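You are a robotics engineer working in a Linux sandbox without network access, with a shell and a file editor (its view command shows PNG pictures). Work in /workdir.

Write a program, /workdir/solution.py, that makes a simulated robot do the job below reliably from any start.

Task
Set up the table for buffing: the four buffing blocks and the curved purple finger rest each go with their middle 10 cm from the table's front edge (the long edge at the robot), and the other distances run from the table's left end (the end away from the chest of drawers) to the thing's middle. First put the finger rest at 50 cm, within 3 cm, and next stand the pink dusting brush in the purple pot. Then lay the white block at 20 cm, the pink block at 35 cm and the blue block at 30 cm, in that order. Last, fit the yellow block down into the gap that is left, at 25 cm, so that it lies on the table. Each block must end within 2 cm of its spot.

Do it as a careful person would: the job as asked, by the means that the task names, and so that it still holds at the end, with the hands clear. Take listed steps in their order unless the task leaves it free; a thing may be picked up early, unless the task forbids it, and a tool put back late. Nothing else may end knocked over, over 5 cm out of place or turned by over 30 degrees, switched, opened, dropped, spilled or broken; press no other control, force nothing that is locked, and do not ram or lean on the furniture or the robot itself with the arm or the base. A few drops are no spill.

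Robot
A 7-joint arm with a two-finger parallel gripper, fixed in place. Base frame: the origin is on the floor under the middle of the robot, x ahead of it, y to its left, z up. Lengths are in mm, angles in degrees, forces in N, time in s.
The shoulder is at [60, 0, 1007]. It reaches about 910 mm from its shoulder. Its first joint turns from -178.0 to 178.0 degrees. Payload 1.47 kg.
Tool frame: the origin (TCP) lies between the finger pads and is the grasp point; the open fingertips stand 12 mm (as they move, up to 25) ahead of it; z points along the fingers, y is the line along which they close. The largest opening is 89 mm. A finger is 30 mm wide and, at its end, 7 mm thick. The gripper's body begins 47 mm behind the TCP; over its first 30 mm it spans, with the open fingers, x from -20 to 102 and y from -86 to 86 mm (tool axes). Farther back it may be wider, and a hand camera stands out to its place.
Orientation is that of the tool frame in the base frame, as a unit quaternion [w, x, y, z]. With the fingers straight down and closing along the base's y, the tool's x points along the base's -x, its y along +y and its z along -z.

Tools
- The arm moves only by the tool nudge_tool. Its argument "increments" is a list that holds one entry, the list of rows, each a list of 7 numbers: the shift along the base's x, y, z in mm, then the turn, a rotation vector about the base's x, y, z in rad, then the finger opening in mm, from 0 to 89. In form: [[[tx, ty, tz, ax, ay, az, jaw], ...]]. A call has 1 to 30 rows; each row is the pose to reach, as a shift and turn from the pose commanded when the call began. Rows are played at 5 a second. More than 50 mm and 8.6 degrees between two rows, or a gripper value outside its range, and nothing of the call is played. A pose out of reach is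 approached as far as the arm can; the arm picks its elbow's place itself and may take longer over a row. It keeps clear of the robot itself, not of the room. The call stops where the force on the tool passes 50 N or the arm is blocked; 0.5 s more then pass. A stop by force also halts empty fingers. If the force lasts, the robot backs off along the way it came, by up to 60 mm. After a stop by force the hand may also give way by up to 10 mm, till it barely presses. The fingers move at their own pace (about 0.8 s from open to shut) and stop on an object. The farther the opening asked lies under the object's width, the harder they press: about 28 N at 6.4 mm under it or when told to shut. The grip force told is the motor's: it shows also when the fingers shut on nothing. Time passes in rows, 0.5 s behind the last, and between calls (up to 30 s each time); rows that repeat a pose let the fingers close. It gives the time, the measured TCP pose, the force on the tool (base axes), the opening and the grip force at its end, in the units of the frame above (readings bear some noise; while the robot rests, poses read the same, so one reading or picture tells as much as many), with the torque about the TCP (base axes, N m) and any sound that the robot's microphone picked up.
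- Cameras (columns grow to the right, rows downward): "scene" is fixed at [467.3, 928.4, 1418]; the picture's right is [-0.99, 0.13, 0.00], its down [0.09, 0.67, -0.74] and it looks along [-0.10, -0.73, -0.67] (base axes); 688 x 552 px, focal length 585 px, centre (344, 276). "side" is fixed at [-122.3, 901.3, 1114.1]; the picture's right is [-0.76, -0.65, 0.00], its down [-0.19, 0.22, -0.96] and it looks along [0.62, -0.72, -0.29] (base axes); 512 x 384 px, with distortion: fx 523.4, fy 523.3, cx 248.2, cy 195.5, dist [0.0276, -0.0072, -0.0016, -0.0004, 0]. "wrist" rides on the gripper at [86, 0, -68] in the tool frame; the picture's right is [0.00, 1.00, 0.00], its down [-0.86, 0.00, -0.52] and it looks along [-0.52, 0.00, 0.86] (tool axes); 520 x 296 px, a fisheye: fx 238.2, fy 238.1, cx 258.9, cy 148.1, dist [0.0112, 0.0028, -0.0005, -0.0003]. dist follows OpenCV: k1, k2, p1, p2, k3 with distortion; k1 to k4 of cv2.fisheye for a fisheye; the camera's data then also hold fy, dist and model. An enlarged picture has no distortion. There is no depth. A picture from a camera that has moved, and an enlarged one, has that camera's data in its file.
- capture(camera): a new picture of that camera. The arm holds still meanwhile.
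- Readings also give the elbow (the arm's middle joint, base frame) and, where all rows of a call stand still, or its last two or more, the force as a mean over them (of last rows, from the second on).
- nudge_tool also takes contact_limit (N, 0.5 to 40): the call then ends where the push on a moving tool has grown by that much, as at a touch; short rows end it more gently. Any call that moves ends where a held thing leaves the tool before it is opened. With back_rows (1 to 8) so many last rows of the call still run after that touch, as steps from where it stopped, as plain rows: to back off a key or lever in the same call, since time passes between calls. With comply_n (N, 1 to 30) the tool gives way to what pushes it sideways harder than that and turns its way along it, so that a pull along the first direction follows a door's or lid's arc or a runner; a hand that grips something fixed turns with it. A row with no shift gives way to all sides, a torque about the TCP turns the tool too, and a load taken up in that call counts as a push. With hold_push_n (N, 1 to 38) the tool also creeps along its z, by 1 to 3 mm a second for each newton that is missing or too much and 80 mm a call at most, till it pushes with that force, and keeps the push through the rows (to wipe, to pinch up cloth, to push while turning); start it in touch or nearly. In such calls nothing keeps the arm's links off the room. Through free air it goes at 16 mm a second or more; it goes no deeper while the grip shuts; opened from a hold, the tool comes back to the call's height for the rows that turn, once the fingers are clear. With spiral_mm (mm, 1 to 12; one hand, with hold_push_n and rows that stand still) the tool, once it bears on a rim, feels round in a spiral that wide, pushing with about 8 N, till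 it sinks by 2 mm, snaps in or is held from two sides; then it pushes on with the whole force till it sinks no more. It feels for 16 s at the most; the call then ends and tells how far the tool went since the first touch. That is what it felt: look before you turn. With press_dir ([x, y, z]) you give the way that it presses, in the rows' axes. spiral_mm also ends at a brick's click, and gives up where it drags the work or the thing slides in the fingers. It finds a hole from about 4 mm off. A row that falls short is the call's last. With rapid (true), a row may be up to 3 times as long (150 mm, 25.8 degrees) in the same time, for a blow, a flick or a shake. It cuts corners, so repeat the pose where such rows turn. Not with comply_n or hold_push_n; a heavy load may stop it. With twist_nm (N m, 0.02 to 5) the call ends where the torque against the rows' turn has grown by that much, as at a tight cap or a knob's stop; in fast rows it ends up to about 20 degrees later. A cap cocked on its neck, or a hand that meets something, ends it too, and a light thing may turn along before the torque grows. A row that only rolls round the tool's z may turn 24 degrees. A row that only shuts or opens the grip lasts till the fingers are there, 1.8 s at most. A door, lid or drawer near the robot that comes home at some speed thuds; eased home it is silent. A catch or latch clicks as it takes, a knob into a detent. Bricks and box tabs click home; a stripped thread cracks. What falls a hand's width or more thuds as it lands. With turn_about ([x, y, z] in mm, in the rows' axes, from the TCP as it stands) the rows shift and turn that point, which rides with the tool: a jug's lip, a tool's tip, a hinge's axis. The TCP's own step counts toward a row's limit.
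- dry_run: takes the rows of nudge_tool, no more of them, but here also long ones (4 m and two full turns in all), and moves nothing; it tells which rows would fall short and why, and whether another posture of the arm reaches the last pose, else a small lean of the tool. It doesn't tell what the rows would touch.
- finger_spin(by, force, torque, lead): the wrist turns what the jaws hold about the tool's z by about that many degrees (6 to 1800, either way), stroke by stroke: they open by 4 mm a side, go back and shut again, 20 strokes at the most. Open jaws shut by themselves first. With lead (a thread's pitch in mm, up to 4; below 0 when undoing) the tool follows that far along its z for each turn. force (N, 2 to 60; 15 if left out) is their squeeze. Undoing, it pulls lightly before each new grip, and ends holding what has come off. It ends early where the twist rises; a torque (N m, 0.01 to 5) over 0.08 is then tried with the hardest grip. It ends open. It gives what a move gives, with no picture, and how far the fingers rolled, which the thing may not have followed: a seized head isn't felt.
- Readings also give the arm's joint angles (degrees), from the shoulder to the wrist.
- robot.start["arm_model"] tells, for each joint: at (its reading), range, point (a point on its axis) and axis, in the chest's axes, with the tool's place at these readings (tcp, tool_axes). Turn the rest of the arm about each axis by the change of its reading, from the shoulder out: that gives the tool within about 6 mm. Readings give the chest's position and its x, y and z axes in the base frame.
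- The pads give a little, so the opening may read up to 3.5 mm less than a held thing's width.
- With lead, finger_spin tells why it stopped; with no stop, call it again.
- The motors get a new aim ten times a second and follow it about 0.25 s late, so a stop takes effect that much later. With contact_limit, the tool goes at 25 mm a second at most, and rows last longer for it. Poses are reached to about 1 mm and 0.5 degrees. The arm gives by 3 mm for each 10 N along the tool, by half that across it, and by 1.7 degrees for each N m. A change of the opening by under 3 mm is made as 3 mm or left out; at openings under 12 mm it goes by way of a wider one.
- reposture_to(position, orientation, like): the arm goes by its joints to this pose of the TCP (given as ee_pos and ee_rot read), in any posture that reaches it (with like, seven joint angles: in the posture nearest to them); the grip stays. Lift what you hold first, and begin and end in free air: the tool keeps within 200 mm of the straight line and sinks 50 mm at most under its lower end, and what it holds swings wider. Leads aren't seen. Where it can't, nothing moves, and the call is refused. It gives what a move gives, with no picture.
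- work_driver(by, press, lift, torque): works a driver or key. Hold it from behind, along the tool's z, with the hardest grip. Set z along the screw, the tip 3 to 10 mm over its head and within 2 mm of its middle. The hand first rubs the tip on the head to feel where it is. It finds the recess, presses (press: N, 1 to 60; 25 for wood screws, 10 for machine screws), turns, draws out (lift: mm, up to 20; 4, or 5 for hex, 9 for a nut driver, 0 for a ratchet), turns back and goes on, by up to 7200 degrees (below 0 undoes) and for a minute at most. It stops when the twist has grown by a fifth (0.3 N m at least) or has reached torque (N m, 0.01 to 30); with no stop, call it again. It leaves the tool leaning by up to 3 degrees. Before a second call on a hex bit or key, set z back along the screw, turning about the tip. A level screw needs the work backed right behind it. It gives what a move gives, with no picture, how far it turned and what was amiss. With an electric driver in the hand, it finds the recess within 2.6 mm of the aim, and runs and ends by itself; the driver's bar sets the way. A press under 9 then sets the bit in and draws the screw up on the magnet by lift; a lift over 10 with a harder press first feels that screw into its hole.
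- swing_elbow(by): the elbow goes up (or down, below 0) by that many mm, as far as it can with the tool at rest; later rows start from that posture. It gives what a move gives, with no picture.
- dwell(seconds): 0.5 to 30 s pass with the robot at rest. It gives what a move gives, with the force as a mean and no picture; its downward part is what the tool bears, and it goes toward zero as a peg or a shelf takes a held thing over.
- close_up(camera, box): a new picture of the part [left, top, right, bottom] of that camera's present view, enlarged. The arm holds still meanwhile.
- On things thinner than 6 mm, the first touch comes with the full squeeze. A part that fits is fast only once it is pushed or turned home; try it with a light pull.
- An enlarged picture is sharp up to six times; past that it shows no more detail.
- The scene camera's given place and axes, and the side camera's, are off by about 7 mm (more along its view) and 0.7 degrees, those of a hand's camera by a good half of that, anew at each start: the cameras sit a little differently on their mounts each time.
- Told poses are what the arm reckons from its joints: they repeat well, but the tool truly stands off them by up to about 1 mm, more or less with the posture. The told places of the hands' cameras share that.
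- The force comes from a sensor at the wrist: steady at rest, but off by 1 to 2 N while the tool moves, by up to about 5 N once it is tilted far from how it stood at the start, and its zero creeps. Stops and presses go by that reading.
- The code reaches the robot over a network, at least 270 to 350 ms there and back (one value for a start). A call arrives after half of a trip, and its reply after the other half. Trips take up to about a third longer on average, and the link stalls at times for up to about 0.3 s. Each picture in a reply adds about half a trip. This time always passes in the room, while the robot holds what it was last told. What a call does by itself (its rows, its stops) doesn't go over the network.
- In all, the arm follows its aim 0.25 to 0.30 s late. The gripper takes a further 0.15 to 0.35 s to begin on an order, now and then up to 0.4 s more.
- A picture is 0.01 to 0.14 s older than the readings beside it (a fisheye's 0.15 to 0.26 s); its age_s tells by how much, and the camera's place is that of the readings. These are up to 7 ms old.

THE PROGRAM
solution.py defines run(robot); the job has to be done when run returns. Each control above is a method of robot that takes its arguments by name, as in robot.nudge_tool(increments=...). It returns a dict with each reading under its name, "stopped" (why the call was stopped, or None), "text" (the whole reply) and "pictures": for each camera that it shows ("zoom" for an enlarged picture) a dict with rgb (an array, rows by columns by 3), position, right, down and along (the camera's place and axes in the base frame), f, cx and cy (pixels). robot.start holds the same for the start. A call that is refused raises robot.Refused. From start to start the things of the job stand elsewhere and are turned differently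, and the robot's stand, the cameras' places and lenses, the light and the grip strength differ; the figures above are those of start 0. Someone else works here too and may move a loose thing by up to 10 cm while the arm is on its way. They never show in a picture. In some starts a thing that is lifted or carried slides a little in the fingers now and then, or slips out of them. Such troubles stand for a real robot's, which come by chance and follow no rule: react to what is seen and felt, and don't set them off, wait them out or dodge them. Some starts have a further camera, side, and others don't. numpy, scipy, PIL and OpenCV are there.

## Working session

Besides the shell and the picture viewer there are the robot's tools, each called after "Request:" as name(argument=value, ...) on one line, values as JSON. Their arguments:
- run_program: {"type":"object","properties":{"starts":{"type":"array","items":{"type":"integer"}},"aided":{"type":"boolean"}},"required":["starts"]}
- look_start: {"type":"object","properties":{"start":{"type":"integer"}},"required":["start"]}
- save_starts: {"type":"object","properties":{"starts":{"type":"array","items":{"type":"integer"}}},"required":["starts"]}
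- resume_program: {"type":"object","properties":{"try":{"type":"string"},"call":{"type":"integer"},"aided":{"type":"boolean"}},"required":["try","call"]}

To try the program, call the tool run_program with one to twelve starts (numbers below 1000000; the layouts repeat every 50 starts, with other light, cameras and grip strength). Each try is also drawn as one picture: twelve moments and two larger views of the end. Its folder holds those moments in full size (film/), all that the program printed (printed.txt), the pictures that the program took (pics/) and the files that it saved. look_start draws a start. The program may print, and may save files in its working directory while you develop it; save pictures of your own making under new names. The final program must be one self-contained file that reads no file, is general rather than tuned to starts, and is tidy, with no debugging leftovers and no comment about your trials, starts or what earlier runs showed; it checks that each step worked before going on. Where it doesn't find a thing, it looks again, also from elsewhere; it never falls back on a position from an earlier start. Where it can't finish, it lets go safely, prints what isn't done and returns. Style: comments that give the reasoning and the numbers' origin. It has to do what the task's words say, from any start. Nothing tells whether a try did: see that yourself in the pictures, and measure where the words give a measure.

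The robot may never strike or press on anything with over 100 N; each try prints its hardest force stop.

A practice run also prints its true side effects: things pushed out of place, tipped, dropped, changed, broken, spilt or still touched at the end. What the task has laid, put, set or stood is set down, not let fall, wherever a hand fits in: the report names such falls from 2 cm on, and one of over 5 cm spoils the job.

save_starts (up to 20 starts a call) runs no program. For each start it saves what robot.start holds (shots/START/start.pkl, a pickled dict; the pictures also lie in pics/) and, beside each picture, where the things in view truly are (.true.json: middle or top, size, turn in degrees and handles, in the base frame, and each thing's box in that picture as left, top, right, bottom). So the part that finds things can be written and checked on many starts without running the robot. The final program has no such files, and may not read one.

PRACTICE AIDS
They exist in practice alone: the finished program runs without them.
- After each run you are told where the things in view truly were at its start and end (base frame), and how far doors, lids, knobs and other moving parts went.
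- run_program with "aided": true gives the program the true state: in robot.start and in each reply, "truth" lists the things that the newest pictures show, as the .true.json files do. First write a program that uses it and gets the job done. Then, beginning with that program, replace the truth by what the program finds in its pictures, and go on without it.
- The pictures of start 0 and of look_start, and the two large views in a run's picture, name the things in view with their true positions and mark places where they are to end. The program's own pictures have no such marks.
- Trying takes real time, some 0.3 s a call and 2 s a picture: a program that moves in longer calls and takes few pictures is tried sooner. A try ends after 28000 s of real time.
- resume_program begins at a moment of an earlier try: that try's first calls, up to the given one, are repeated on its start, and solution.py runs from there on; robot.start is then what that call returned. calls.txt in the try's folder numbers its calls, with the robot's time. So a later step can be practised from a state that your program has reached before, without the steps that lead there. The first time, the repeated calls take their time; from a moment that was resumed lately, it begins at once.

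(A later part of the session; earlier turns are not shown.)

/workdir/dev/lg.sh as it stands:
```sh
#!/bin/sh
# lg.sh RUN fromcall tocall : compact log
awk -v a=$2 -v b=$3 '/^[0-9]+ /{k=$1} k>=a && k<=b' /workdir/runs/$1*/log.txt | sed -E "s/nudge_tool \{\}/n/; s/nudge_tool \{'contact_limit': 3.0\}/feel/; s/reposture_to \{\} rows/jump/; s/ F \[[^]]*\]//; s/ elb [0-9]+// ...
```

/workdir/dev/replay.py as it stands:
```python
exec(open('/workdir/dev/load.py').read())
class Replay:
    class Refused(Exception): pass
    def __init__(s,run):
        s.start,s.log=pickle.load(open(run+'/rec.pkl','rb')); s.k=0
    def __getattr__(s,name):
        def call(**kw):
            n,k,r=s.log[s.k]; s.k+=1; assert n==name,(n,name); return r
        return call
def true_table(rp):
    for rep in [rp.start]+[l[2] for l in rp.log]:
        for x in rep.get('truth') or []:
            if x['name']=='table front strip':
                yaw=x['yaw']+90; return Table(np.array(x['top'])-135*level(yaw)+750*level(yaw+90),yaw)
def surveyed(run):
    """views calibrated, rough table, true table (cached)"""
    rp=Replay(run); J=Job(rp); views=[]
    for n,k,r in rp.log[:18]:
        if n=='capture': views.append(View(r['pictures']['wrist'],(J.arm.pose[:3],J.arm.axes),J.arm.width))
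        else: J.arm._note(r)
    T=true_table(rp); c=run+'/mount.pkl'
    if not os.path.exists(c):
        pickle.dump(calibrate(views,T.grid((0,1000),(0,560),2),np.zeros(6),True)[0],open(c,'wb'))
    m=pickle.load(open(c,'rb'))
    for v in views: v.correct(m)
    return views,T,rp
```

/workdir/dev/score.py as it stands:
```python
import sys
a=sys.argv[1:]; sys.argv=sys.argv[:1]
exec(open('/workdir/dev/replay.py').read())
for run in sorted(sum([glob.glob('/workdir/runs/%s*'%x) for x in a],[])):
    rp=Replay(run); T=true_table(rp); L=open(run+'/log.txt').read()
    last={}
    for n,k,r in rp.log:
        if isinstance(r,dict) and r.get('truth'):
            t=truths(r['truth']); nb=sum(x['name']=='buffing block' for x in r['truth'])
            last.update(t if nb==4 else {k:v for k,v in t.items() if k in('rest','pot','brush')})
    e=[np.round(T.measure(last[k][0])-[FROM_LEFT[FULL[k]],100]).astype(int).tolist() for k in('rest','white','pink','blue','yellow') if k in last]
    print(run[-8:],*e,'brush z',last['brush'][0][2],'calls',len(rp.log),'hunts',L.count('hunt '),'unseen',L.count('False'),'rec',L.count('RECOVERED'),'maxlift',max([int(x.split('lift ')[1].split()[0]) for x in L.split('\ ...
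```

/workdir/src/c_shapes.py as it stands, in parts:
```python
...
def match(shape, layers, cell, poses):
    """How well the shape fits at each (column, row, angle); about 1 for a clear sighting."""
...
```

Request:
run_program(starts=[153,155,156,158,159,162,163,164,165,166,167,169], aided=true)

```text
start 153: the program ran to its end; ended at 370 s after 158 calls; force stops 0; side effects: none; picture: runs/014_start153/film.png
truly, at the start (base frame, mm): glitter finger rest middle [516.0, 17.0, 771.0], turned 72.0 degrees; table front strip top [325.0, 50.0, 760.0], turned -90.0 degrees; dusting brush middle [662.0, 452.0, 770.0], turned 83.0 degrees; brush pot middle [528.0, 364.0, 800.0], turned -3.0 degrees; buffing block middle [437.0, 644.0, 772.0], turned 0.0 degrees; buffing block middle [415.0, 205.0, 772.0], turned 0.0 degrees; buffing block middle [433.0, 390.0, 772.0], turned 0.0 degrees; buffing block middle [405.0, 490.0, 772.0], turned 0.0 degrees; sanding bit middle [565.0, 491.0, 783.0], turned to 0.0 degrees (shut 0.0, open 360.0); lilac powder lid middle [575.0, 275.0, 788.0], turned -75.0 degrees; drill switch middle [565.0, 582.0, 794.0], slid to -0.0 (shut 0.0, open 8.0); cordless nail drill middle [565.0, 570.0, 783.0], turned -90.0 degrees; lilac powder jar middle [575.0, 275.0, 775.0], turned -75.0 degrees; drill cradle middle [565.0, 570.0, 771.0], turned -90.0 degrees
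truly, at the end (base frame, mm): glitter finger rest middle [290.0, 297.0, 771.0], turned 70.0 degrees; table front strip top [325.0, 50.0, 760.0], turned -90.0 degrees; dusting brush middle [538.0, 351.0, 823.0], turned -45.0 degrees; brush pot middle [528.0, 364.0, 800.0], turned -3.0 degrees; buffing block middle [288.0, 598.0, 772.0], turned 0.0 degrees; buffing block middle [288.0, 448.0, 772.0], turned 0.0 degrees; buffing block middle [291.0, 498.0, 772.0], turned 1.0 degrees; buffing block middle [289.0, 548.0, 772.0], turned 0.0 degrees; sanding bit middle [565.0, 491.0, 783.0], turned to 0.0 degrees (shut 0.0, open 360.0); drill switch middle [565.0, 582.0, 794.0], slid to -0.0 (shut 0.0, open 8.0); cordless nail drill middle [565.0, 570.0, 783.0], turned -90.0 degrees; drill cradle middle [565.0, 570.0, 771.0], turned -90.0 degrees; lilac powder lid middle [575.0, 275.0, 788.0], turned -75.0 degrees; soak bowl middle [530.0, 725.0, 782.0], turned -90.0 degrees; lilac powder jar middle [575.0, 275.0, 775.0], turned -75.0 degrees
truly, parts that move: sanding bit turns from 0 (shut) to 360 (open) degrees: 0 at the start, 0 to 0 on the way, 0 at the end; drill switch slides from 0 (shut) to 8 (open) mm: -0 at the start, -0 to -0 on the way, -0 at the end; dust collector switch turns from -12 (shut) to 12 (open) degrees: -12 at the start, -12 to -12 on the way, -12 at the end; collector fan turns from 0 (shut) to 360 (open) degrees: -0 at the start, -0 to -0 on the way, -0 at the end
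brush: it slipped in the fingers
The table is set up.
clock 369.4 cpu 47

start 155: the program ran to its end; ended at 334 s after 145 calls; force stops 0; side effects: none; picture: runs/014_start155/film.png
truly, at the start (base frame, mm): glitter finger rest middle [574.0, -4.0, 771.0], turned -2.0 degrees; table front strip top [375.0, 100.0, 760.0], turned -90.0 degrees; dusting brush middle [712.0, 502.0, 770.0], turned 83.0 degrees; brush pot middle [600.0, 430.0, 800.0], turned -90.0 degrees; buffing block middle [449.0, 613.0, 772.0], turned 0.0 degrees; buffing block middle [464.0, 264.0, 772.0], turned 0.0 degrees; buffing block middle [447.0, 400.0, 772.0], turned 0.0 degrees; buffing block middle [455.0, 540.0, 772.0], turned 0.0 degrees
truly, at the end (base frame, mm): glitter finger rest middle [338.0, 347.0, 771.0], turned -1.0 degrees; table front strip top [375.0, 100.0, 760.0], turned -90.0 degrees; dusting brush middle [594.0, 446.0, 823.0], turned 101.0 degrees; brush pot middle [600.0, 430.0, 800.0], turned -90.0 degrees; buffing block middle [338.0, 647.0, 772.0], turned 0.0 degrees; buffing block middle [340.0, 497.0, 772.0], turned 0.0 degrees; buffing block middle [338.0, 547.0, 772.0], turned 0.0 degrees; buffing block middle [337.0, 597.0, 772.0], turned 0.0 degrees; left table drawer middle [446.0, 500.0, 662.0], slid to 0.0 (shut 0.0, open 300.0); sanding bit middle [615.0, 541.0, 783.0], turned to 0.0 degrees (shut 0.0, open 360.0); drill switch middle [615.0, 632.0, 794.0], slid to -0.0 (shut 0.0, open 8.0); cordless nail drill middle [615.0, 620.0, 783.0], turned -90.0 degrees; drill cradle middle [615.0, 620.0, 771.0], turned -90.0 degrees; lilac powder lid middle [625.0, 325.0, 788.0], turned -75.0 degrees; soak bowl middle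 [580.0, 775.0, 782.0], turned -90.0 degrees; lilac powder jar middle [625.0, 325.0, 775.0], turned -75.0 degrees
truly, parts that move: left table drawer slides from 0 (shut) to 300 (open) mm: 0 at the start, 0 to 0 on the way, 0 at the end; sanding bit turns from 0 (shut) to 360 (open) degrees: 0 at the start, 0 to 0 on the way, 0 at the end; drill switch slides from 0 (shut) to 8 (open) mm: -0 at the start, -0 to -0 on the way, -0 at the end; dust collector switch turns from -12 (shut) to 12 (open) degrees: -12 at the start, -12 to -12 on the way, -12 at the end
The table is set up.
clock 333.2 cpu 41

start 156: the program ran to its end; ended at 361 s after 147 calls; force stops 0; side effects: none; picture: runs/014_start156/film.png
truly, at the start (base frame, mm): glitter finger rest middle [524.0, -80.0, 771.0], turned 49.0 degrees; table front strip top [325.0, 0.0, 760.0], turned -90.0 degrees; dusting brush middle [662.0, 402.0, 770.0], turned 83.0 degrees; brush pot middle [550.0, 330.0, 800.0], turned -90.0 degrees; buffing block middle [391.0, 551.0, 772.0], turned 0.0 degrees; buffing block middle [404.0, 159.0, 772.0], turned 0.0 degrees; buffing block middle [434.0, 240.0, 772.0], turned 0.0 degrees; buffing block middle [400.0, 469.0, 772.0], turned 0.0 degrees; emery board middle [330.0, -150.0, 762.0], turned -90.0 degrees; top coat brush cap middle [659.0, 0.0, 809.0], turned -60.0 degrees; dip base brush cap middle [660.0, 82.0, 809.0], turned -49.0 degrees; gold-stand nail tip middle [486.0, -216.0, 796.0], turned -28.0 degrees; base coat gel brush cap middle [604.0, -52.0, 769.0], turned 15.0 degrees; top coat bottle middle [653.0, 0.0, 795.0], turned -60.0 degrees; matte top coat brush cap middle [658.0, -82.0, 808.0], turned -68.0 degrees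; dip base bottle middle [654.0, 82.0, 795.0], turned -49.0 degrees
truly, at the end (base frame, mm): glitter finger rest middle [293.0, 246.0, 771.0], turned 48.0 degrees; table front strip top [325.0, 0.0, 760.0], turned -90.0 degrees; dusting brush middle [555.0, 314.0, 823.0], turned -90.0 degrees; brush pot middle [550.0, 330.0, 800.0], turned -90.0 degrees; buffing block middle [289.0, 547.0, 772.0], turned 0.0 degrees; buffing block middle [291.0, 397.0, 772.0], turned 1.0 degrees; buffing block middle [290.0, 447.0, 772.0], turned 0.0 degrees; buffing block middle [289.0, 497.0, 772.0], turned 0.0 degrees; sanding bit middle [565.0, 441.0, 783.0], turned to 0.0 degrees (shut 0.0, open 360.0); drill switch middle [565.0, 532.0, 794.0], slid to -0.0 (shut 0.0, open 8.0); cordless nail drill middle [565.0, 520.0, 783.0], turned -90.0 degrees; drill cradle middle [565.0, 520.0, 771.0], turned -90.0 degrees; lilac powder lid middle [575.0, 225.0, 788.0], turned -75.0 degrees; lilac powder jar middle [575.0, 225.0, 775.0], turned -75.0 degrees; soak bowl middle [530.0, 675.0, 782.0], turned -90.0 degrees
truly, parts that move: sanding bit turns from 0 (shut) to 360 (open) degrees: 0 at the start, 0 to 0 on the way, 0 at the end; drill switch slides from 0 (shut) to 8 (open) mm: -0 at the start, -0 to -0 on the way, -0 at the end; dust collector switch turns from -12 (shut) to 12 (open) degrees: -12 at the start, -12 to -12 on the way, -12 at the end; collector fan turns from 0 (shut) to 360 (open) degrees: -0 at the start, -0 to -0 on the way, -0 at the end
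The table is set up.
clock 359.9 cpu 43

start 158: the program ran to its end; ended at 348 s after 142 calls; force stops 0; side effects: none; picture: runs/014_start158/film.png
truly, at the start (base frame, mm): glitter finger rest middle [577.0, 32.0, 771.0], turned 89.0 degrees; table front strip top [375.0, 50.0, 760.0], turned -90.0 degrees; dusting brush middle [712.0, 452.0, 770.0], turned 83.0 degrees; brush pot middle [621.0, 365.0, 800.0], turned 7.0 degrees; buffing block middle [499.0, 602.0, 772.0], turned 0.0 degrees; buffing block middle [493.0, 182.0, 772.0], turned 0.0 degrees; buffing block middle [493.0, 405.0, 772.0], turned 0.0 degrees; buffing block middle [453.0, 473.0, 772.0], turned 0.0 degrees
truly, at the end (base frame, mm): glitter finger rest middle [342.0, 297.0, 771.0], turned 83.0 degrees; table front strip top [375.0, 50.0, 760.0], turned -90.0 degrees; dusting brush middle [616.0, 381.0, 823.0], turned 85.0 degrees; brush pot middle [621.0, 365.0, 800.0], turned 7.0 degrees; buffing block middle [340.0, 596.0, 772.0], turned 0.0 degrees; buffing block middle [341.0, 446.0, 772.0], turned 0.0 degrees; buffing block middle [341.0, 496.0, 772.0], turned 0.0 degrees; buffing block middle [341.0, 546.0, 772.0], turned 0.0 degrees; sanding bit middle [615.0, 491.0, 783.0], turned to 0.0 degrees (shut 0.0, open 360.0); drill switch middle [615.0, 582.0, 794.0], slid to -0.0 (shut 0.0, open 8.0); cordless nail drill middle [615.0, 570.0, 783.0], turned -90.0 degrees; drill cradle middle [615.0, 570.0, 771.0], turned -90.0 degrees; lilac powder lid middle [625.0, 275.0, 788.0], turned -75.0 degrees; lilac powder jar middle [625.0, 275.0, 775.0], turned -75.0 degrees; soak bowl middle [580.0, 725.0, 782.0], turned -90.0 degrees
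truly, parts that move: left table drawer slides from 0 (shut) to 300 (open) mm: 0 at the start, 0 to 0 on the way, 0 at the end; sanding bit turns from 0 (shut) to 360 (open) degrees: 0 at the start, 0 to 0 on the way, 0 at the end; drill switch slides from 0 (shut) to 8 (open) mm: -0 at the start, -0 to -0 on the way, -0 at the end; dust collector switch turns from -12 (shut) to 12 (open) degrees: -12 at the start, -12 to -12 on the way, -12 at the end
The table is set up.
clock 347.8 cpu 44

start 159: the program ran to its end; ended at 350 s after 140 calls; force stops 0; side effects: none; picture: runs/014_start159/film.png
truly, at the start (base frame, mm): glitter finger rest middle [537.0, 111.0, 771.0], turned 27.0 degrees; table front strip top [325.0, 0.0, 760.0], turned -90.0 degrees; dusting brush middle [662.0, 402.0, 770.0], turned 83.0 degrees; brush pot middle [591.0, 330.0, 800.0], turned -178.0 degrees; buffing block middle [392.0, 593.0, 772.0], turned 0.0 degrees; buffing block middle [411.0, 177.0, 772.0], turned 0.0 degrees; buffing block middle [414.0, 323.0, 772.0], turned 0.0 degrees; buffing block middle [405.0, 440.0, 772.0], turned 0.0 degrees; desk lamp head middle [745.0, 157.0, 1230.0], turned to 0.0 degrees (shut -45.0, open 45.0); dip base brush cap middle [660.0, 82.0, 809.0], turned -49.0 degrees; top coat brush cap middle [659.0, 0.0, 809.0], turned -60.0 degrees; lilac powder lid middle [575.0, 225.0, 788.0], turned -75.0 degrees; activator brush cap middle [683.0, 40.0, 809.0], turned -96.0 degrees; dip base bottle middle [654.0, 82.0, 795.0], turned -49.0 degrees; top coat bottle middle [653.0, 0.0, 795.0], turned -60.0 degrees; matte top coat brush cap middle [658.0, -82.0, 808.0], turned -68.0 degrees
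truly, at the end (base frame, mm): glitter finger rest middle [292.0, 245.0, 771.0], turned 27.0 degrees; table front strip top [325.0, 0.0, 760.0], turned -90.0 degrees; dusting brush middle [596.0, 313.0, 823.0], turned -80.0 degrees; brush pot middle [591.0, 330.0, 800.0], turned -178.0 degrees; buffing block middle [290.0, 545.0, 772.0], turned 0.0 degrees; buffing block middle [292.0, 395.0, 772.0], turned 0.0 degrees; buffing block middle [290.0, 445.0, 772.0], turned 0.0 degrees; buffing block middle [290.0, 495.0, 772.0], turned 0.0 degrees; left table drawer middle [396.0, 400.0, 662.0], slid to 0.0 (shut 0.0, open 300.0); sanding bit middle [565.0, 441.0, 783.0], turned to 0.0 degrees (shut 0.0, open 360.0); drill switch middle [565.0, 532.0, 794.0], slid to -0.0 (shut 0.0, open 8.0); cordless nail drill middle [565.0, 520.0, 783.0], turned -90.0 degrees; drill cradle middle [565.0, 520.0, 771.0], turned -90.0 degrees; lilac powder lid middle [575.0, 225.0, 788.0], turned -75.0 degrees; lilac powder jar middle [575.0, 225.0, 775.0], turned -75.0 degrees; soak bowl middle [530.0, 675.0, 782.0], turned -90.0 degrees
truly, parts that move: desk lamp head turns from -45 (shut) to 45 (open) degrees: 0 at the start, 0 to 0 on the way, 0 at the end; left table drawer slides from 0 (shut) to 300 (open) mm: 0 at the start, 0 to 0 on the way, 0 at the end; sanding bit turns from 0 (shut) to 360 (open) degrees: 0 at the start, 0 to 0 on the way, 0 at the end; drill switch slides from 0 (shut) to 8 (open) mm: -0 at the start, -0 to -0 on the way, -0 at the end; dust collector switch turns from -12 (shut) to 12 (open) degrees: -12 at the start, -12 to -12 on the way, -12 at the end
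The table is set up.
clock 349.5 cpu 39

start 162: the program ran to its end; ended at 365 s after 153 calls; force stops 0; side effects: none; picture: runs/014_start162/film.png
truly, at the start (base frame, mm): glitter finger rest middle [621.0, 39.0, 771.0], turned 2.0 degrees; table front strip top [375.0, 0.0, 760.0], turned -90.0 degrees; dusting brush middle [712.0, 402.0, 770.0], turned 83.0 degrees; brush pot middle [609.0, 316.0, 800.0], turned 34.0 degrees; buffing block middle [487.0, 589.0, 772.0], turned 0.0 degrees; buffing block middle [468.0, 128.0, 772.0], turned 0.0 degrees; buffing block middle [495.0, 360.0, 772.0], turned 0.0 degrees; buffing block middle [455.0, 440.0, 772.0], turned 0.0 degrees; emery board middle [380.0, -150.0, 762.0], turned -90.0 degrees; gold-stand nail tip middle [536.0, -216.0, 796.0], turned -28.0 degrees; gold tip stand middle [535.0, -215.0, 777.0], turned -28.0 degrees; silver-stand nail tip middle [529.0, -275.0, 796.0], turned -10.0 degrees; green-stand nail tip middle [611.0, -246.0, 796.0], turned -20.0 degrees; matte top coat brush cap middle [708.0, -82.0, 808.0], turned -68.0 degrees; top coat brush cap middle [709.0, 0.0, 809.0], turned -60.0 degrees
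truly, at the end (base frame, mm): glitter finger rest middle [340.0, 247.0, 771.0], turned -33.0 degrees; table front strip top [375.0, 0.0, 760.0], turned -90.0 degrees; dusting brush middle [605.0, 331.0, 823.0], turned 96.0 degrees; brush pot middle [609.0, 316.0, 800.0], turned 34.0 degrees; buffing block middle [339.0, 545.0, 772.0], turned 0.0 degrees; buffing block middle [340.0, 397.0, 772.0], turned 0.0 degrees; buffing block middle [339.0, 447.0, 772.0], turned 0.0 degrees; buffing block middle [340.0, 496.0, 772.0], turned 0.0 degrees; left table drawer middle [446.0, 400.0, 662.0], slid to 0.0 (shut 0.0, open 300.0); sanding bit middle [615.0, 441.0, 783.0], turned to 0.0 degrees (shut 0.0, open 360.0); drill switch middle [615.0, 532.0, 794.0], slid to -0.0 (shut 0.0, open 8.0); cordless nail drill middle [615.0, 520.0, 783.0], turned -90.0 degrees; drill cradle middle [615.0, 520.0, 771.0], turned -90.0 degrees; lilac powder lid middle [625.0, 225.0, 788.0], turned -75.0 degrees; lilac powder jar middle [625.0, 225.0, 775.0], turned -75.0 degrees; soak bowl middle [580.0, 675.0, 782.0], turned -90.0 degrees
truly, parts that move: left table drawer slides from 0 (shut) to 300 (open) mm: 0 at the start, 0 to 0 on the way, 0 at the end; sanding bit turns from 0 (shut) to 360 (open) degrees: 0 at the start, 0 to 0 on the way, 0 at the end; drill switch slides from 0 (shut) to 8 (open) mm: -0 at the start, -0 to -0 on the way, -0 at the end; dust collector switch turns from -12 (shut) to 12 (open) degrees: -12 at the start, -12 to -12 on the way, -12 at the end; collector fan turns from 0 (shut) to 360 (open) degrees: -0 at the start, -0 to -0 on the way, -0 at the end
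brush: it slipped in the fingers
The table is set up.
clock 364.6 cpu 48

start 163: the program ran to its end; ended at 347 s after 146 calls; force stops 0; side effects: none; picture: runs/014_start163/film.png
truly, at the start (base frame, mm): glitter finger rest middle [571.0, 76.0, 771.0], turned 136.0 degrees; table front strip top [375.0, 0.0, 760.0], turned -90.0 degrees; dusting brush middle [712.0, 402.0, 770.0], turned 83.0 degrees; brush pot middle [600.0, 330.0, 800.0], turned -90.0 degrees; buffing block middle [476.0, 519.0, 772.0], turned 0.0 degrees; buffing block middle [480.0, 160.0, 772.0], turned 0.0 degrees; buffing block middle [489.0, 258.0, 772.0], turned 0.0 degrees; buffing block middle [454.0, 449.0, 772.0], turned 0.0 degrees; emery board middle [380.0, -150.0, 762.0], turned -90.0 degrees
truly, at the end (base frame, mm): glitter finger rest middle [343.0, 246.0, 771.0], turned 133.0 degrees; table front strip top [375.0, 0.0, 760.0], turned -90.0 degrees; dusting brush middle [586.0, 340.0, 823.0], turned 158.0 degrees; brush pot middle [600.0, 330.0, 800.0], turned -89.0 degrees; buffing block middle [339.0, 546.0, 772.0], turned 0.0 degrees; buffing block middle [340.0, 395.0, 772.0], turned 0.0 degrees; buffing block middle [339.0, 446.0, 772.0], turned 0.0 degrees; buffing block middle [340.0, 496.0, 772.0], turned 0.0 degrees; sanding bit middle [615.0, 441.0, 783.0], turned to 0.0 degrees (shut 0.0, open 360.0); drill switch middle [615.0, 532.0, 794.0], slid to -0.0 (shut 0.0, open 8.0); cordless nail drill middle [615.0, 520.0, 783.0], turned -90.0 degrees; drill cradle middle [615.0, 520.0, 771.0], turned -90.0 degrees; lilac powder lid middle [625.0, 225.0, 788.0], turned -75.0 degrees; lilac powder jar middle [625.0, 225.0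, 775.0], turned -75.0 degrees; soak bowl middle [580.0, 675.0, 782.0], turned -90.0 degrees
truly, parts that move: sanding bit turns from 0 (shut) to 360 (open) degrees: 0 at the start, 0 to 0 on the way, 0 at the end; drill switch slides from 0 (shut) to 8 (open) mm: -0 at the start, -0 to -0 on the way, -0 at the end; dust collector switch turns from -12 (shut) to 12 (open) degrees: -12 at the start, -12 to -12 on the way, -12 at the end; collector fan turns from 0 (shut) to 360 (open) degrees: -0 at the start, -0 to -0 on the way, -0 at the end
The table is set up.
clock 346.3 cpu 47

start 164: the program ran to its end; ended at 361 s after 153 calls; force stops 0; side effects: none; picture: runs/014_start164/film.png
truly, at the start (base frame, mm): glitter finger rest middle [528.0, 95.0, 771.0], turned 7.0 degrees; table front strip top [325.0, 50.0, 760.0], turned -90.0 degrees; dusting brush middle [662.0, 452.0, 770.0], turned 83.0 degrees; brush pot middle [550.0, 380.0, 800.0], turned -90.0 degrees; buffing block middle [413.0, 602.0, 772.0], turned 0.0 degrees; buffing block middle [430.0, 201.0, 772.0], turned 0.0 degrees; buffing block middle [433.0, 296.0, 772.0], turned 0.0 degrees; buffing block middle [422.0, 514.0, 772.0], turned 0.0 degrees; lilac powder lid middle [575.0, 275.0, 788.0], turned -75.0 degrees; dip base brush cap middle [660.0, 132.0, 809.0], turned -49.0 degrees; desk lamp head middle [745.0, 207.0, 1230.0], turned to 0.0 degrees (shut -45.0, open 45.0); emery board middle [330.0, -100.0, 762.0], turned -90.0 degrees; lilac powder jar middle [575.0, 275.0, 775.0], turned -75.0 degrees; top coat brush cap middle [659.0, 50.0, 809.0], turned -60.0 degrees; dip base bottle middle [654.0, 132.0, 795.0], turned -49.0 degrees; activator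 brush cap middle [683.0, 90.0, 809.0], turned -96.0 degrees
truly, at the end (base frame, mm): glitter finger rest middle [290.0, 296.0, 771.0], turned 5.0 degrees; table front strip top [325.0, 50.0, 760.0], turned -90.0 degrees; dusting brush middle [536.0, 388.0, 823.0], turned 149.0 degrees; brush pot middle [550.0, 380.0, 800.0], turned -90.0 degrees; buffing block middle [292.0, 596.0, 772.0], turned 0.0 degrees; buffing block middle [290.0, 446.0, 772.0], turned 0.0 degrees; buffing block middle [291.0, 496.0, 772.0], turned 0.0 degrees; buffing block middle [291.0, 546.0, 772.0], turned 0.0 degrees; left table drawer middle [396.0, 450.0, 662.0], slid to 0.0 (shut 0.0, open 300.0); sanding bit middle [565.0, 491.0, 783.0], turned to 0.0 degrees (shut 0.0, open 360.0); drill switch middle [565.0, 582.0, 794.0], slid to -0.0 (shut 0.0, open 8.0); cordless nail drill middle [565.0, 570.0, 783.0], turned -90.0 degrees; drill cradle middle [565.0, 570.0, 771.0], turned -90.0 degrees; lilac powder lid middle [575.0, 275.0, 788.0], turned -75.0 degrees; lilac powder jar middle [575.0, 275.0, 775.0], turned -75.0 degrees; soak bowl middle [530.0, 725.0, 782.0], turned -90.0 degrees
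truly, parts that move: desk lamp head turns from -45 (shut) to 45 (open) degrees: 0 at the start, 0 to 0 on the way, 0 at the end; left table drawer slides from 0 (shut) to 300 (open) mm: 0 at the start, 0 to 0 on the way, 0 at the end; sanding bit turns from 0 (shut) to 360 (open) degrees: 0 at the start, 0 to 0 on the way, 0 at the end; drill switch slides from 0 (shut) to 8 (open) mm: -0 at the start, -0 to -0 on the way, -0 at the end; dust collector switch turns from -12 (shut) to 12 (open) degrees: -12 at the start, -12 to -12 on the way, -12 at the end
The table is set up.
clock 360.8 cpu 41

start 165: the program ran to its end; ended at 341 s after 138 calls; force stops 0; side effects: none; picture: runs/014_start165/film.png
truly, at the start (base frame, mm): glitter finger rest middle [580.0, 24.0, 771.0], turned 95.0 degrees; table front strip top [375.0, 50.0, 760.0], turned -90.0 degrees; dusting brush middle [712.0, 452.0, 770.0], turned 83.0 degrees; brush pot middle [624.0, 377.0, 800.0], turned -114.0 degrees; buffing block middle [453.0, 571.0, 772.0], turned 0.0 degrees; buffing block middle [484.0, 195.0, 772.0], turned 0.0 degrees; buffing block middle [473.0, 353.0, 772.0], turned 0.0 degrees; buffing block middle [455.0, 490.0, 772.0], turned 0.0 degrees
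truly, at the end (base frame, mm): glitter finger rest middle [344.0, 297.0, 771.0], turned 89.0 degrees; table front strip top [375.0, 50.0, 760.0], turned -90.0 degrees; dusting brush middle [616.0, 391.0, 823.0], turned 105.0 degrees; brush pot middle [623.0, 377.0, 800.0], turned -112.0 degrees; buffing block middle [339.0, 595.0, 772.0], turned 0.0 degrees; buffing block middle [340.0, 445.0, 772.0], turned 0.0 degrees; buffing block middle [339.0, 496.0, 772.0], turned 0.0 degrees; buffing block middle [339.0, 545.0, 772.0], turned 1.0 degrees; sanding bit middle [615.0, 491.0, 783.0], turned to 0.0 degrees (shut 0.0, open 360.0); drill switch middle [615.0, 582.0, 794.0], slid to -0.0 (shut 0.0, open 8.0); cordless nail drill middle [615.0, 570.0, 783.0], turned -90.0 degrees; drill cradle middle [615.0, 570.0, 771.0], turned -90.0 degrees; lilac powder lid middle [625.0, 275.0, 788.0], turned -75.0 degrees; lilac powder jar middle [625.0, 275.0, 775.0], turned -75.0 degrees; soak bowl middle [580.0, 725.0, 782.0], turned -90.0 degrees
truly, parts that move: sanding bit turns from 0 (shut) to 360 (open) degrees: 0 at the start, 0 to 0 on the way, 0 at the end; drill switch slides from 0 (shut) to 8 (open) mm: -0 at the start, -0 to -0 on the way, -0 at the end; dust collector switch turns from -12 (shut) to 12 (open) degrees: -12 at the start, -12 to -12 on the way, -12 at the end
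The table is set up.
clock 340.4 cpu 41

start 166: the program ran to its end; ended at 384 s after 160 calls; force stops 0; side effects: none; picture: runs/014_start166/film.png
truly, at the start (base frame, mm): glitter finger rest middle [532.0, 142.0, 771.0], turned -64.0 degrees; table front strip top [325.0, 100.0, 760.0], turned -90.0 degrees; dusting brush middle [662.0, 502.0, 770.0], turned 83.0 degrees; brush pot middle [560.0, 433.0, 800.0], turned -141.0 degrees; buffing block middle [400.0, 652.0, 772.0], turned 0.0 degrees; buffing block middle [428.0, 228.0, 772.0], turned 0.0 degrees; buffing block middle [445.0, 363.0, 772.0], turned 0.0 degrees; buffing block middle [411.0, 557.0, 772.0], turned 0.0 degrees
truly, at the end (base frame, mm): glitter finger rest middle [291.0, 345.0, 771.0], turned -67.0 degrees; table front strip top [325.0, 100.0, 760.0], turned -90.0 degrees; dusting brush middle [553.0, 448.0, 823.0], turned 102.0 degrees; brush pot middle [560.0, 433.0, 800.0], turned -141.0 degrees; buffing block middle [289.0, 646.0, 772.0], turned 0.0 degrees; buffing block middle [290.0, 497.0, 772.0], turned 0.0 degrees; buffing block middle [291.0, 547.0, 772.0], turned 0.0 degrees; buffing block middle [291.0, 597.0, 772.0], turned 0.0 degrees; left table drawer middle [396.0, 500.0, 662.0], slid to 0.0 (shut 0.0, open 300.0); sanding bit middle [565.0, 541.0, 783.0], turned to 0.0 degrees (shut 0.0, open 360.0); drill switch middle [565.0, 632.0, 794.0], slid to -0.0 (shut 0.0, open 8.0); cordless nail drill middle [565.0, 620.0, 783.0], turned -90.0 degrees; drill cradle middle [565.0, 620.0, 771.0], turned -90.0 degrees; lilac powder lid middle [575.0, 325.0, 788.0], turned -75.0 degrees; lilac powder jar middle [575.0, 325.0, 775.0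], turned -75.0 degrees; soak bowl middle [530.0, 775.0, 782.0], turned -90.0 degrees
truly, parts that move: left table drawer slides from 0 (shut) to 300 (open) mm: 0 at the start, 0 to 0 on the way, 0 at the end; sanding bit turns from 0 (shut) to 360 (open) degrees: 0 at the start, 0 to 0 on the way, 0 at the end; drill switch slides from 0 (shut) to 8 (open) mm: -0 at the start, -0 to -0 on the way, -0 at the end; dust collector switch turns from -12 (shut) to 12 (open) degrees: -12 at the start, -12 to -12 on the way, -12 at the end
blue block: it slipped in the fingers
The table is set up.
clock 383.7 cpu 45

start 167: the program ran to its end; ended at 341 s after 145 calls; force stops 0; side effects: none; picture: runs/014_start167/film.png
truly, at the start (base frame, mm): glitter finger rest middle [527.0, -13.0, 771.0], turned 167.0 degrees; table front strip top [325.0, 50.0, 760.0], turned -90.0 degrees; dusting brush middle [662.0, 452.0, 770.0], turned 83.0 degrees; brush pot middle [552.0, 412.0, 800.0], turned 74.0 degrees; buffing block middle [419.0, 671.0, 772.0], turned 0.0 degrees; buffing block middle [426.0, 179.0, 772.0], turned 0.0 degrees; buffing block middle [440.0, 328.0, 772.0], turned 0.0 degrees; buffing block middle [419.0, 492.0, 772.0], turned 0.0 degrees; lilac powder lid middle [575.0, 275.0, 788.0], turned -75.0 degrees; lilac powder jar middle [575.0, 275.0, 775.0], turned -75.0 degrees; dip base brush cap middle [660.0, 132.0, 809.0], turned -49.0 degrees; dip base bottle middle [654.0, 132.0, 795.0], turned -49.0 degrees; white powder lid middle [665.0, 285.0, 788.0], turned -65.0 degrees; top coat brush cap middle [659.0, 50.0, 809.0], turned -60.0 degrees; activator brush cap middle [683.0, 90.0, 809.0], turned -96.0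 degrees; white powder jar middle [665.0, 285.0, 775.0], turned -65.0 degrees
truly, at the end (base frame, mm): glitter finger rest middle [291.0, 296.0, 771.0], turned -152.0 degrees; table front strip top [325.0, 50.0, 760.0], turned -90.0 degrees; dusting brush middle [540.0, 422.0, 823.0], turned 131.0 degrees; brush pot middle [552.0, 412.0, 800.0], turned 74.0 degrees; buffing block middle [288.0, 596.0, 772.0], turned 0.0 degrees; buffing block middle [289.0, 445.0, 772.0], turned 0.0 degrees; buffing block middle [290.0, 496.0, 772.0], turned 0.0 degrees; buffing block middle [289.0, 546.0, 772.0], turned 0.0 degrees; left table drawer middle [396.0, 450.0, 662.0], slid to 0.0 (shut 0.0, open 300.0); sanding bit middle [565.0, 491.0, 783.0], turned to 0.0 degrees (shut 0.0, open 360.0); drill switch middle [565.0, 582.0, 794.0], slid to -0.0 (shut 0.0, open 8.0); cordless nail drill middle [565.0, 570.0, 783.0], turned -90.0 degrees; drill cradle middle [565.0, 570.0, 771.0], turned -90.0 degrees; lilac powder lid middle [575.0, 275.0, 788.0], turned -75.0 degrees; lilac powder jar middle [575.0, 275.0, 775.0], turned -75.0 degrees; soak bowl middle [530.0, 725.0, 782.0], turned -90.0 degrees
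truly, parts that move: left table drawer slides from 0 (shut) to 300 (open) mm: 0 at the start, 0 to 0 on the way, 0 at the end; sanding bit turns from 0 (shut) to 360 (open) degrees: 0 at the start, 0 to 0 on the way, 0 at the end; drill switch slides from 0 (shut) to 8 (open) mm: -0 at the start, -0 to -0 on the way, -0 at the end; dust collector switch turns from -12 (shut) to 12 (open) degrees: -12 at the start, -12 to -12 on the way, -12 at the end
The table is set up.
clock 340.1 cpu 42

start 169: the program ran to its end; ended at 388 s after 159 calls; force stops 0; side effects: none; picture: runs/014_start169/film.png
truly, at the start (base frame, mm): glitter finger rest middle [526.0, 144.0, 771.0], turned -32.0 degrees; table front strip top [325.0, 100.0, 760.0], turned -90.0 degrees; dusting brush middle [662.0, 502.0, 770.0], turned 83.0 degrees; brush pot middle [569.0, 438.0, 800.0], turned -169.0 degrees; buffing block middle [398.0, 653.0, 772.0], turned 0.0 degrees; buffing block middle [418.0, 244.0, 772.0], turned 0.0 degrees; buffing block middle [444.0, 461.0, 772.0], turned 0.0 degrees; buffing block middle [420.0, 543.0, 772.0], turned 0.0 degrees
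truly, at the end (base frame, mm): glitter finger rest middle [288.0, 347.0, 771.0], turned -32.0 degrees; table front strip top [325.0, 100.0, 760.0], turned -90.0 degrees; dusting brush middle [569.0, 455.0, 823.0], turned 70.0 degrees; brush pot middle [569.0, 438.0, 800.0], turned -169.0 degrees; buffing block middle [287.0, 647.0, 772.0], turned 0.0 degrees; buffing block middle [288.0, 496.0, 772.0], turned 0.0 degrees; buffing block middle [290.0, 546.0, 772.0], turned 0.0 degrees; buffing block middle [289.0, 596.0, 772.0], turned 0.0 degrees; sanding bit middle [565.0, 541.0, 783.0], turned to 0.0 degrees (shut 0.0, open 360.0); drill switch middle [565.0, 632.0, 794.0], slid to -0.0 (shut 0.0, open 8.0); cordless nail drill middle [565.0, 620.0, 783.0], turned -90.0 degrees; drill cradle middle [565.0, 620.0, 771.0], turned -90.0 degrees; lilac powder lid middle [575.0, 325.0, 788.0], turned -75.0 degrees; lilac powder jar middle [575.0, 325.0, 775.0], turned -75.0 degrees; soak bowl middle [530.0, 775.0, 782.0], turned -90.0 degrees
truly, parts that move: sanding bit turns from 0 (shut) to 360 (open) degrees: 0 at the start, 0 to 0 on the way, 0 at the end; drill switch slides from 0 (shut) to 8 (open) mm: -0 at the start, -0 to -0 on the way, -0 at the end; dust collector switch turns from -12 (shut) to 12 (open) degrees: -12 at the start, -12 to -12 on the way, -12 at the end
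The table is set up.
clock 387.1 cpu 42
```

```bash
cd /workdir && cp solution.py /workdir/dev/good_014.py
python3 dev/score.py 014; python3 dev/moved.py 014; for s in 153 162 166; do k=$(grep -a -m1 "left the tool" runs/014_start$s/log.txt | cut -d' ' -f1); dev/lg.sh 014_start$s $((k-1)) $((k+8)) | sed -E 's/\| (pink|white|yellow) block[^|]*//g; s/ j \[[^]]*\]//'; echo; done
```

```text
start153 [3, 0] [2, -2] [2, -2] [2, 1] [2, -1] brush z 823.0 calls 158 hunts 0 unseen 2 rec 1 maxlift 97 
start155 [3, -2] [3, -2] [3, 0] [3, -2] [3, -3] brush z 823.0 calls 145 hunts 0 unseen 2 rec 0 maxlift 102 
start156 [4, 3] [3, -1] [3, 1] [3, 0] [3, -1] brush z 823.0 calls 147 hunts 0 unseen 1 rec 0 maxlift 103 
start158 [3, 2] [4, 0] [4, 1] [4, 1] [4, 1] brush z 823.0 calls 142 hunts 0 unseen 2 rec 0 maxlift 101 
start159 [5, 2] [5, 0] [5, 2] [5, 0] [5, 0] brush z 823.0 calls 140 hunts 0 unseen 0 rec 0 maxlift 99 
start162 [3, 0] [5, -1] [3, 0] [3, -1] [4, 0] brush z 823.0 calls 153 hunts 0 unseen 2 rec 1 maxlift 100 
start163 [4, 3] [4, -1] [5, 0] [4, -1] [4, 0] brush z 823.0 calls 146 hunts 0 unseen 4 rec 0 maxlift 103 
start164 [4, 0] [4, 2] [4, 0] [4, 1] [4, 1] brush z 823.0 calls 153 hunts 0 unseen 0 rec 0 maxlift 101 
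start165 [3, 4] [5, -1] [5, 0] [4, -1] [5, -1] brush z 823.0 calls 138 hunts 0 unseen 0 rec 0 maxlift 102 
start166 [5, 1] [4, -1] [3, 0] [3, 1] [3, 1] brush z 823.0 calls 160 hunts 0 unseen 2 rec 1 maxlift 100 
start167 [4, 1] [4, -2] [5, -1] [4, 0] [4, -1] brush z 823.0 calls 145 hunts 0 unseen 3 rec 0 maxlift 103 
start169 [3, -2] [3, -3] [4, -2] [4, 0] [4, -1] brush z 823.0 calls 159 hunts 0 unseen 0 rec 0 maxlift 101 
014_start153 135 block->[420. 422. 772.] tcp [404. 491. 970.]->[401. 492. 834.]
014_start156 109 block->[441. 321. 772.] tcp [433. 241. 971.]->[435. 240. 834.]
014_start166 81 block->[471. 656. 772.] tcp [386. 633. 970.]->[396. 651. 837.]

48 n rows 3 117.8 [661.0, 448.6, 791.1] w 13.3  HELD brush tool[-5. -0. 21.] h10 tilt 23 | pick brush cost 6.6 Grip((along=0, turn=180, width=15, cost=0.0), pitch=22, skew=0) open 41 pose [661. 449. 791. 263.  22.   0.] width 13.3 (2.7s) | route len 26 top 70 lift 40 (1.1s)
49 n rows 26 121.5 [566.5, 457.4, 827.3] w 0.0 stopped in row 8: the held thing left the tool HELD brush tool[-2. 21. 61.] h10 tilt 18
50 n rows 3 123.4 [566.9, 457.2, 827.4] w 11.9  
51 n rows 12 126.6 [566.4, 457.5, 970.0] w 11.9  
52 n rows 3 128.8 [566.4, 457.4, 969.8] w 79.5   | let_go RECOVERED (0.0s)
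53 jump  131.2 [470.4, 363.9, 971.5] w 79.5   | look ('pot',) | True | blue block uv[408 244] h-1 s0.60 err[-0.2  1.4] -0.3 | pot uv[435 339] h-0 s0.71 err[0.4 1.3] -0.1 | finger rest uv[500  98] h127 s0.49 err[-2.2  1.9] 0.9 | brush uv[340 409] h52 s0.75 err[1.3 3.9] -0.6 (1.5s) | brush_in_pot False share 0.00 (1.5s)
55 jump  136.4 [596.1, 458.7, 969.9] w 79.5   | look ('brush',) | True | pot uv[436 338] h-1 s0.61 err[-0.8  0.8] -0.4 | brush uv[342 407] h52 s0.63 err[-0.9  2.1] -0.8 (1.7s)
57 n rows 12 142.7 [587.1, 449.5, 831.8] w 45.5   | look ('brush',) | True | brush uv[345 406] h50 s0.62 err[-2.  -0.8] -2.6 (0.6s)

65 n rows 3 162.3 [350.7, 377.9, 789.8] w 14.4  HELD brush tool[-1. -1. 30.] h10 tilt 18 | pick brush cost 1.4 Grip((along=15, turn=0, width=15, cost=0), pitch=50, skew=0) open 41 pose [351. 378. 790. 149.  50.   0.] width 14.4 (2.4s) | route len 22 top 200 lift 100 (0.9s)
66 n rows 26 165.0 [397.5, 339.6, 833.7] w 0.0 stopped in row 5: the held thing left the tool HELD brush tool[-60.  -2.  36.] h10 tilt 18
67 n rows 3 166.8 [397.7, 339.3, 833.6] w 12.0  
68 n rows 12 170.1 [397.6, 339.4, 970.6] w 12.0  
69 n rows 3 172.3 [397.6, 339.4, 970.4] w 80.0   | let_go RECOVERED (0.0s)
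70 jump  174.7 [554.4, 314.6, 971.6] w 80.0   | look ('pot',) | True | blue block uv[389 256] h-1 s0.74 err[ 1.5 -1.6] -0.4 | pot uv[433 369] h-0 s0.86 err[ 0.9 -1.4] -0.1 | finger rest uv[500  98] h22 s0.79 err[-0.3 -0.4] -0.6 | brush uv[388 133] h144 s0.44 err[-1.4  0.4] 1.7 (1.2s) | brush_in_pot False share 0.00 (1.3s)
72 jump  179.1 [355.5, 371.4, 970.9] w 80.0   | look ('brush',) | True | blue block uv[388 255] h-1 s0.74 err[ 1.  -0.7] -0.4 | pot uv[432 370] h-0 s0.65 err[ 2.3 -0.1] -0.1 | brush uv[390 136] h144 s0.58 err[ 1.9 -1.4] 1.4 (1.2s)
74 n rows 12 185.0 [359.1, 368.7, 834.4] w 46.0   | look ('brush',) | True | blue block uv[388 254] h-0 s1.08 err[ 0.3 -1.1] -0.1 | finger rest uv[501  99] h24 s0.80 err[ 0.7 -1.4] 1.0 | brush uv[389 134] h143 s0.68 err[ 0.1 -0.9] 0.7 (0.8s)

122 n rows 3 298.6 [445.3, 362.9, 788.5] w 24.9  HELD block tool[ 0.  0. 15.] h13 tilt 0 | pick blue block cost 1.6 Grip((along=0, turn=0, width=25, cost=0.0), pitch=0, skew=0) open 51 pose [445. 363. 788. 360.   0.   0.] width 24.9 (0.4s) | route len 15 top 69 lift 40 (0.8s)
123 n rows 17 302.5 [329.4, 491.1, 827.8] w 0.0 stopped in row 12: the held thing left the tool HELD block tool[39.  6. 56.] h12 tilt 0
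124 n rows 3 304.4 [329.3, 491.3, 827.9] w 12.0  
125 n rows 12 307.7 [329.0, 491.2, 969.1] w 12.0  
126 n rows 3 310.4 [328.6, 490.9, 969.8] w 80.0   | let_go RECOVERED (0.0s)
127 jump  311.9 [329.2, 491.1, 970.0] w 80.0   | look ('blue block',) | True | finger rest uv[504 101] h-13 s0.79 err[ 1.8 -2.3] -1.7 | blue block uv[388 163] h-0 s0.78 err[ 0.5 -0.6] 0.0 (0.9s)
129 n rows 13 317.4 [371.5, 457.8, 833.0] w 51.1   | look ('blue block',) | True | finger rest uv[503 102] h-12 s0.75 err[ 2.4 -1.9] -0.6 | blue block uv[388 162] h-0 s0.88 err[-0.1 -0.3] 0.0 (0.2s)
131 n rows 4 319.7 [371.2, 459.0, 825.6] w 50.7  
```

```bash
cd /workdir && cat > dev/errs.py <<'EOF'
import re,glob,sys,numpy as np,collections
S=collections.defaultdict(list)
for run in sorted(sum([glob.glob('/workdir/runs/%s*'%a) for a in sys.argv[1:]],[])):
    ctx='';call=0
    for l in open(run+'/log.txt'):
        if l[0].isdigit(): call=l.split()[0]
        if l.strip().startswith(('look','survey')): ctx=l.strip()
        m=re.match(r'\s+([a-z ]+) uv\[.*?\] h\S+ s([\d.]+) err\[(.*?)\] (\S+)',l)
        if m:
            n=m[1]; e=np.hypot(*map(float,m[3].split())); k='survey' if ctx.startswith('survey') else 'wanted' if "'%s'"%n in ctx else 'other'
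            S[n,k].append((float(m[2]),e,abs(float(m[4]))))
            if e>9: print(run[-8:],call,k,l.strip())
for k in sorted(S):
    a=np.array(S[k]); print(k,len(a),'score min %.2f p10 %.2f'%(a[:,0].min(),np.percentile(a[:,0],10)),'err p90 %.1f max %.1f ang max %.1f'%(np.percentile(a[:,1],90),a[:,1].max(),a[:,2].max()))
EOF
python3 dev/errs.py 012 013 014 | cut -c1-120
```

```text
start121 93 other finger rest uv[505 110] h27 s0.46 err[ 9.6 -2.5] 5.5 (0.3s)
start135 55 wanted brush uv[384 134] h-60 s0.62 err[ 6.3 -7.9] -0.2 (0.7s)
start156 45 wanted brush uv[335 473] h82 s0.58 err[ 1.5 12.6] -0.4 (0.6s)
start169 44 wanted brush uv[337 474] h82 s0.57 err[-0.3  9.2] -0.4 (0.6s)
start169 53 wanted brush uv[381 128] h151 s0.65 err[-9.2  3.3] 0.1 (0.8s)
('blue block', 'other') 120 score min 0.33 p10 0.51 err p90 2.5 max 3.8 ang max 0.9
('blue block', 'survey') 19 score min 0.45 p10 0.58 err p90 1.8 max 2.4 ang max 0.4
('blue block', 'wanted') 87 score min 0.42 p10 0.78 err p90 2.0 max 2.7 ang max 1.5
('brush', 'other') 2 score min 0.44 p10 0.47 err p90 3.8 max 4.1 ang max 1.7
('brush', 'survey') 19 score min 0.46 p10 0.48 err p90 1.9 max 2.2 ang max 1.4
('brush', 'wanted') 99 score min 0.35 p10 0.48 err p90 4.7 max 12.7 ang max 3.1
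('filled pot', 'other') 25 score min 0.29 p10 0.31 err p90 2.6 max 4.0 ang max 0.5
('finger rest', 'other') 95 score min 0.40 p10 0.53 err p90 4.4 max 9.9 ang max 7.1
('finger rest', 'survey') 19 score min 0.63 p10 0.64 err p90 2.7 max 3.0 ang max 2.9
('finger rest', 'wanted') 90 score min 0.51 p10 0.71 err p90 3.4 max 5.6 ang max 7.6
('pink block', 'other') 99 score min 0.30 p10 0.47 err p90 2.3 max 4.3 ang max 1.7
('pink block', 'survey') 19 score min 0.51 p10 0.56 err p90 1.5 max 1.6 ang max 0.6
('pink block', 'wanted') 81 score min 0.52 p10 0.62 err p90 2.0 max 2.6 ang max 1.3
('pot', 'other') 27 score min 0.61 p10 0.67 err p90 2.6 max 3.2 ang max 0.5
('pot', 'survey') 19 score min 0.65 p10 0.74 err p90 2.0 max 2.3 ang max 0.4
('pot', 'wanted') 60 score min 0.46 p10 0.49 err p90 2.4 max 3.6 ang max 0.5
('white block', 'other') 110 score min 0.48 p10 0.62 err p90 2.7 max 4.2 ang max 0.8
('white block', 'survey') 19 score min 0.71 p10 0.76 err p90 1.8 max 2.6 ang max 0.6
('white block', 'wanted') 78 score min 0.63 p10 0.83 err p90 1.9 max 3.6 ang max 0.7
('yellow block', 'other') 148 score min 0.36 p10 0.46 err p90 2.8 max 4.6 ang max 1.2
('yellow block', 'survey') 19 score min 0.47 p10 0.49 err p90 1.8 max 1.9 ang max 0.5
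('yellow block', 'wanted') 78 score min 0.45 p10 0.52 err p90 2.5 max 4.2 ang max 1.6
```

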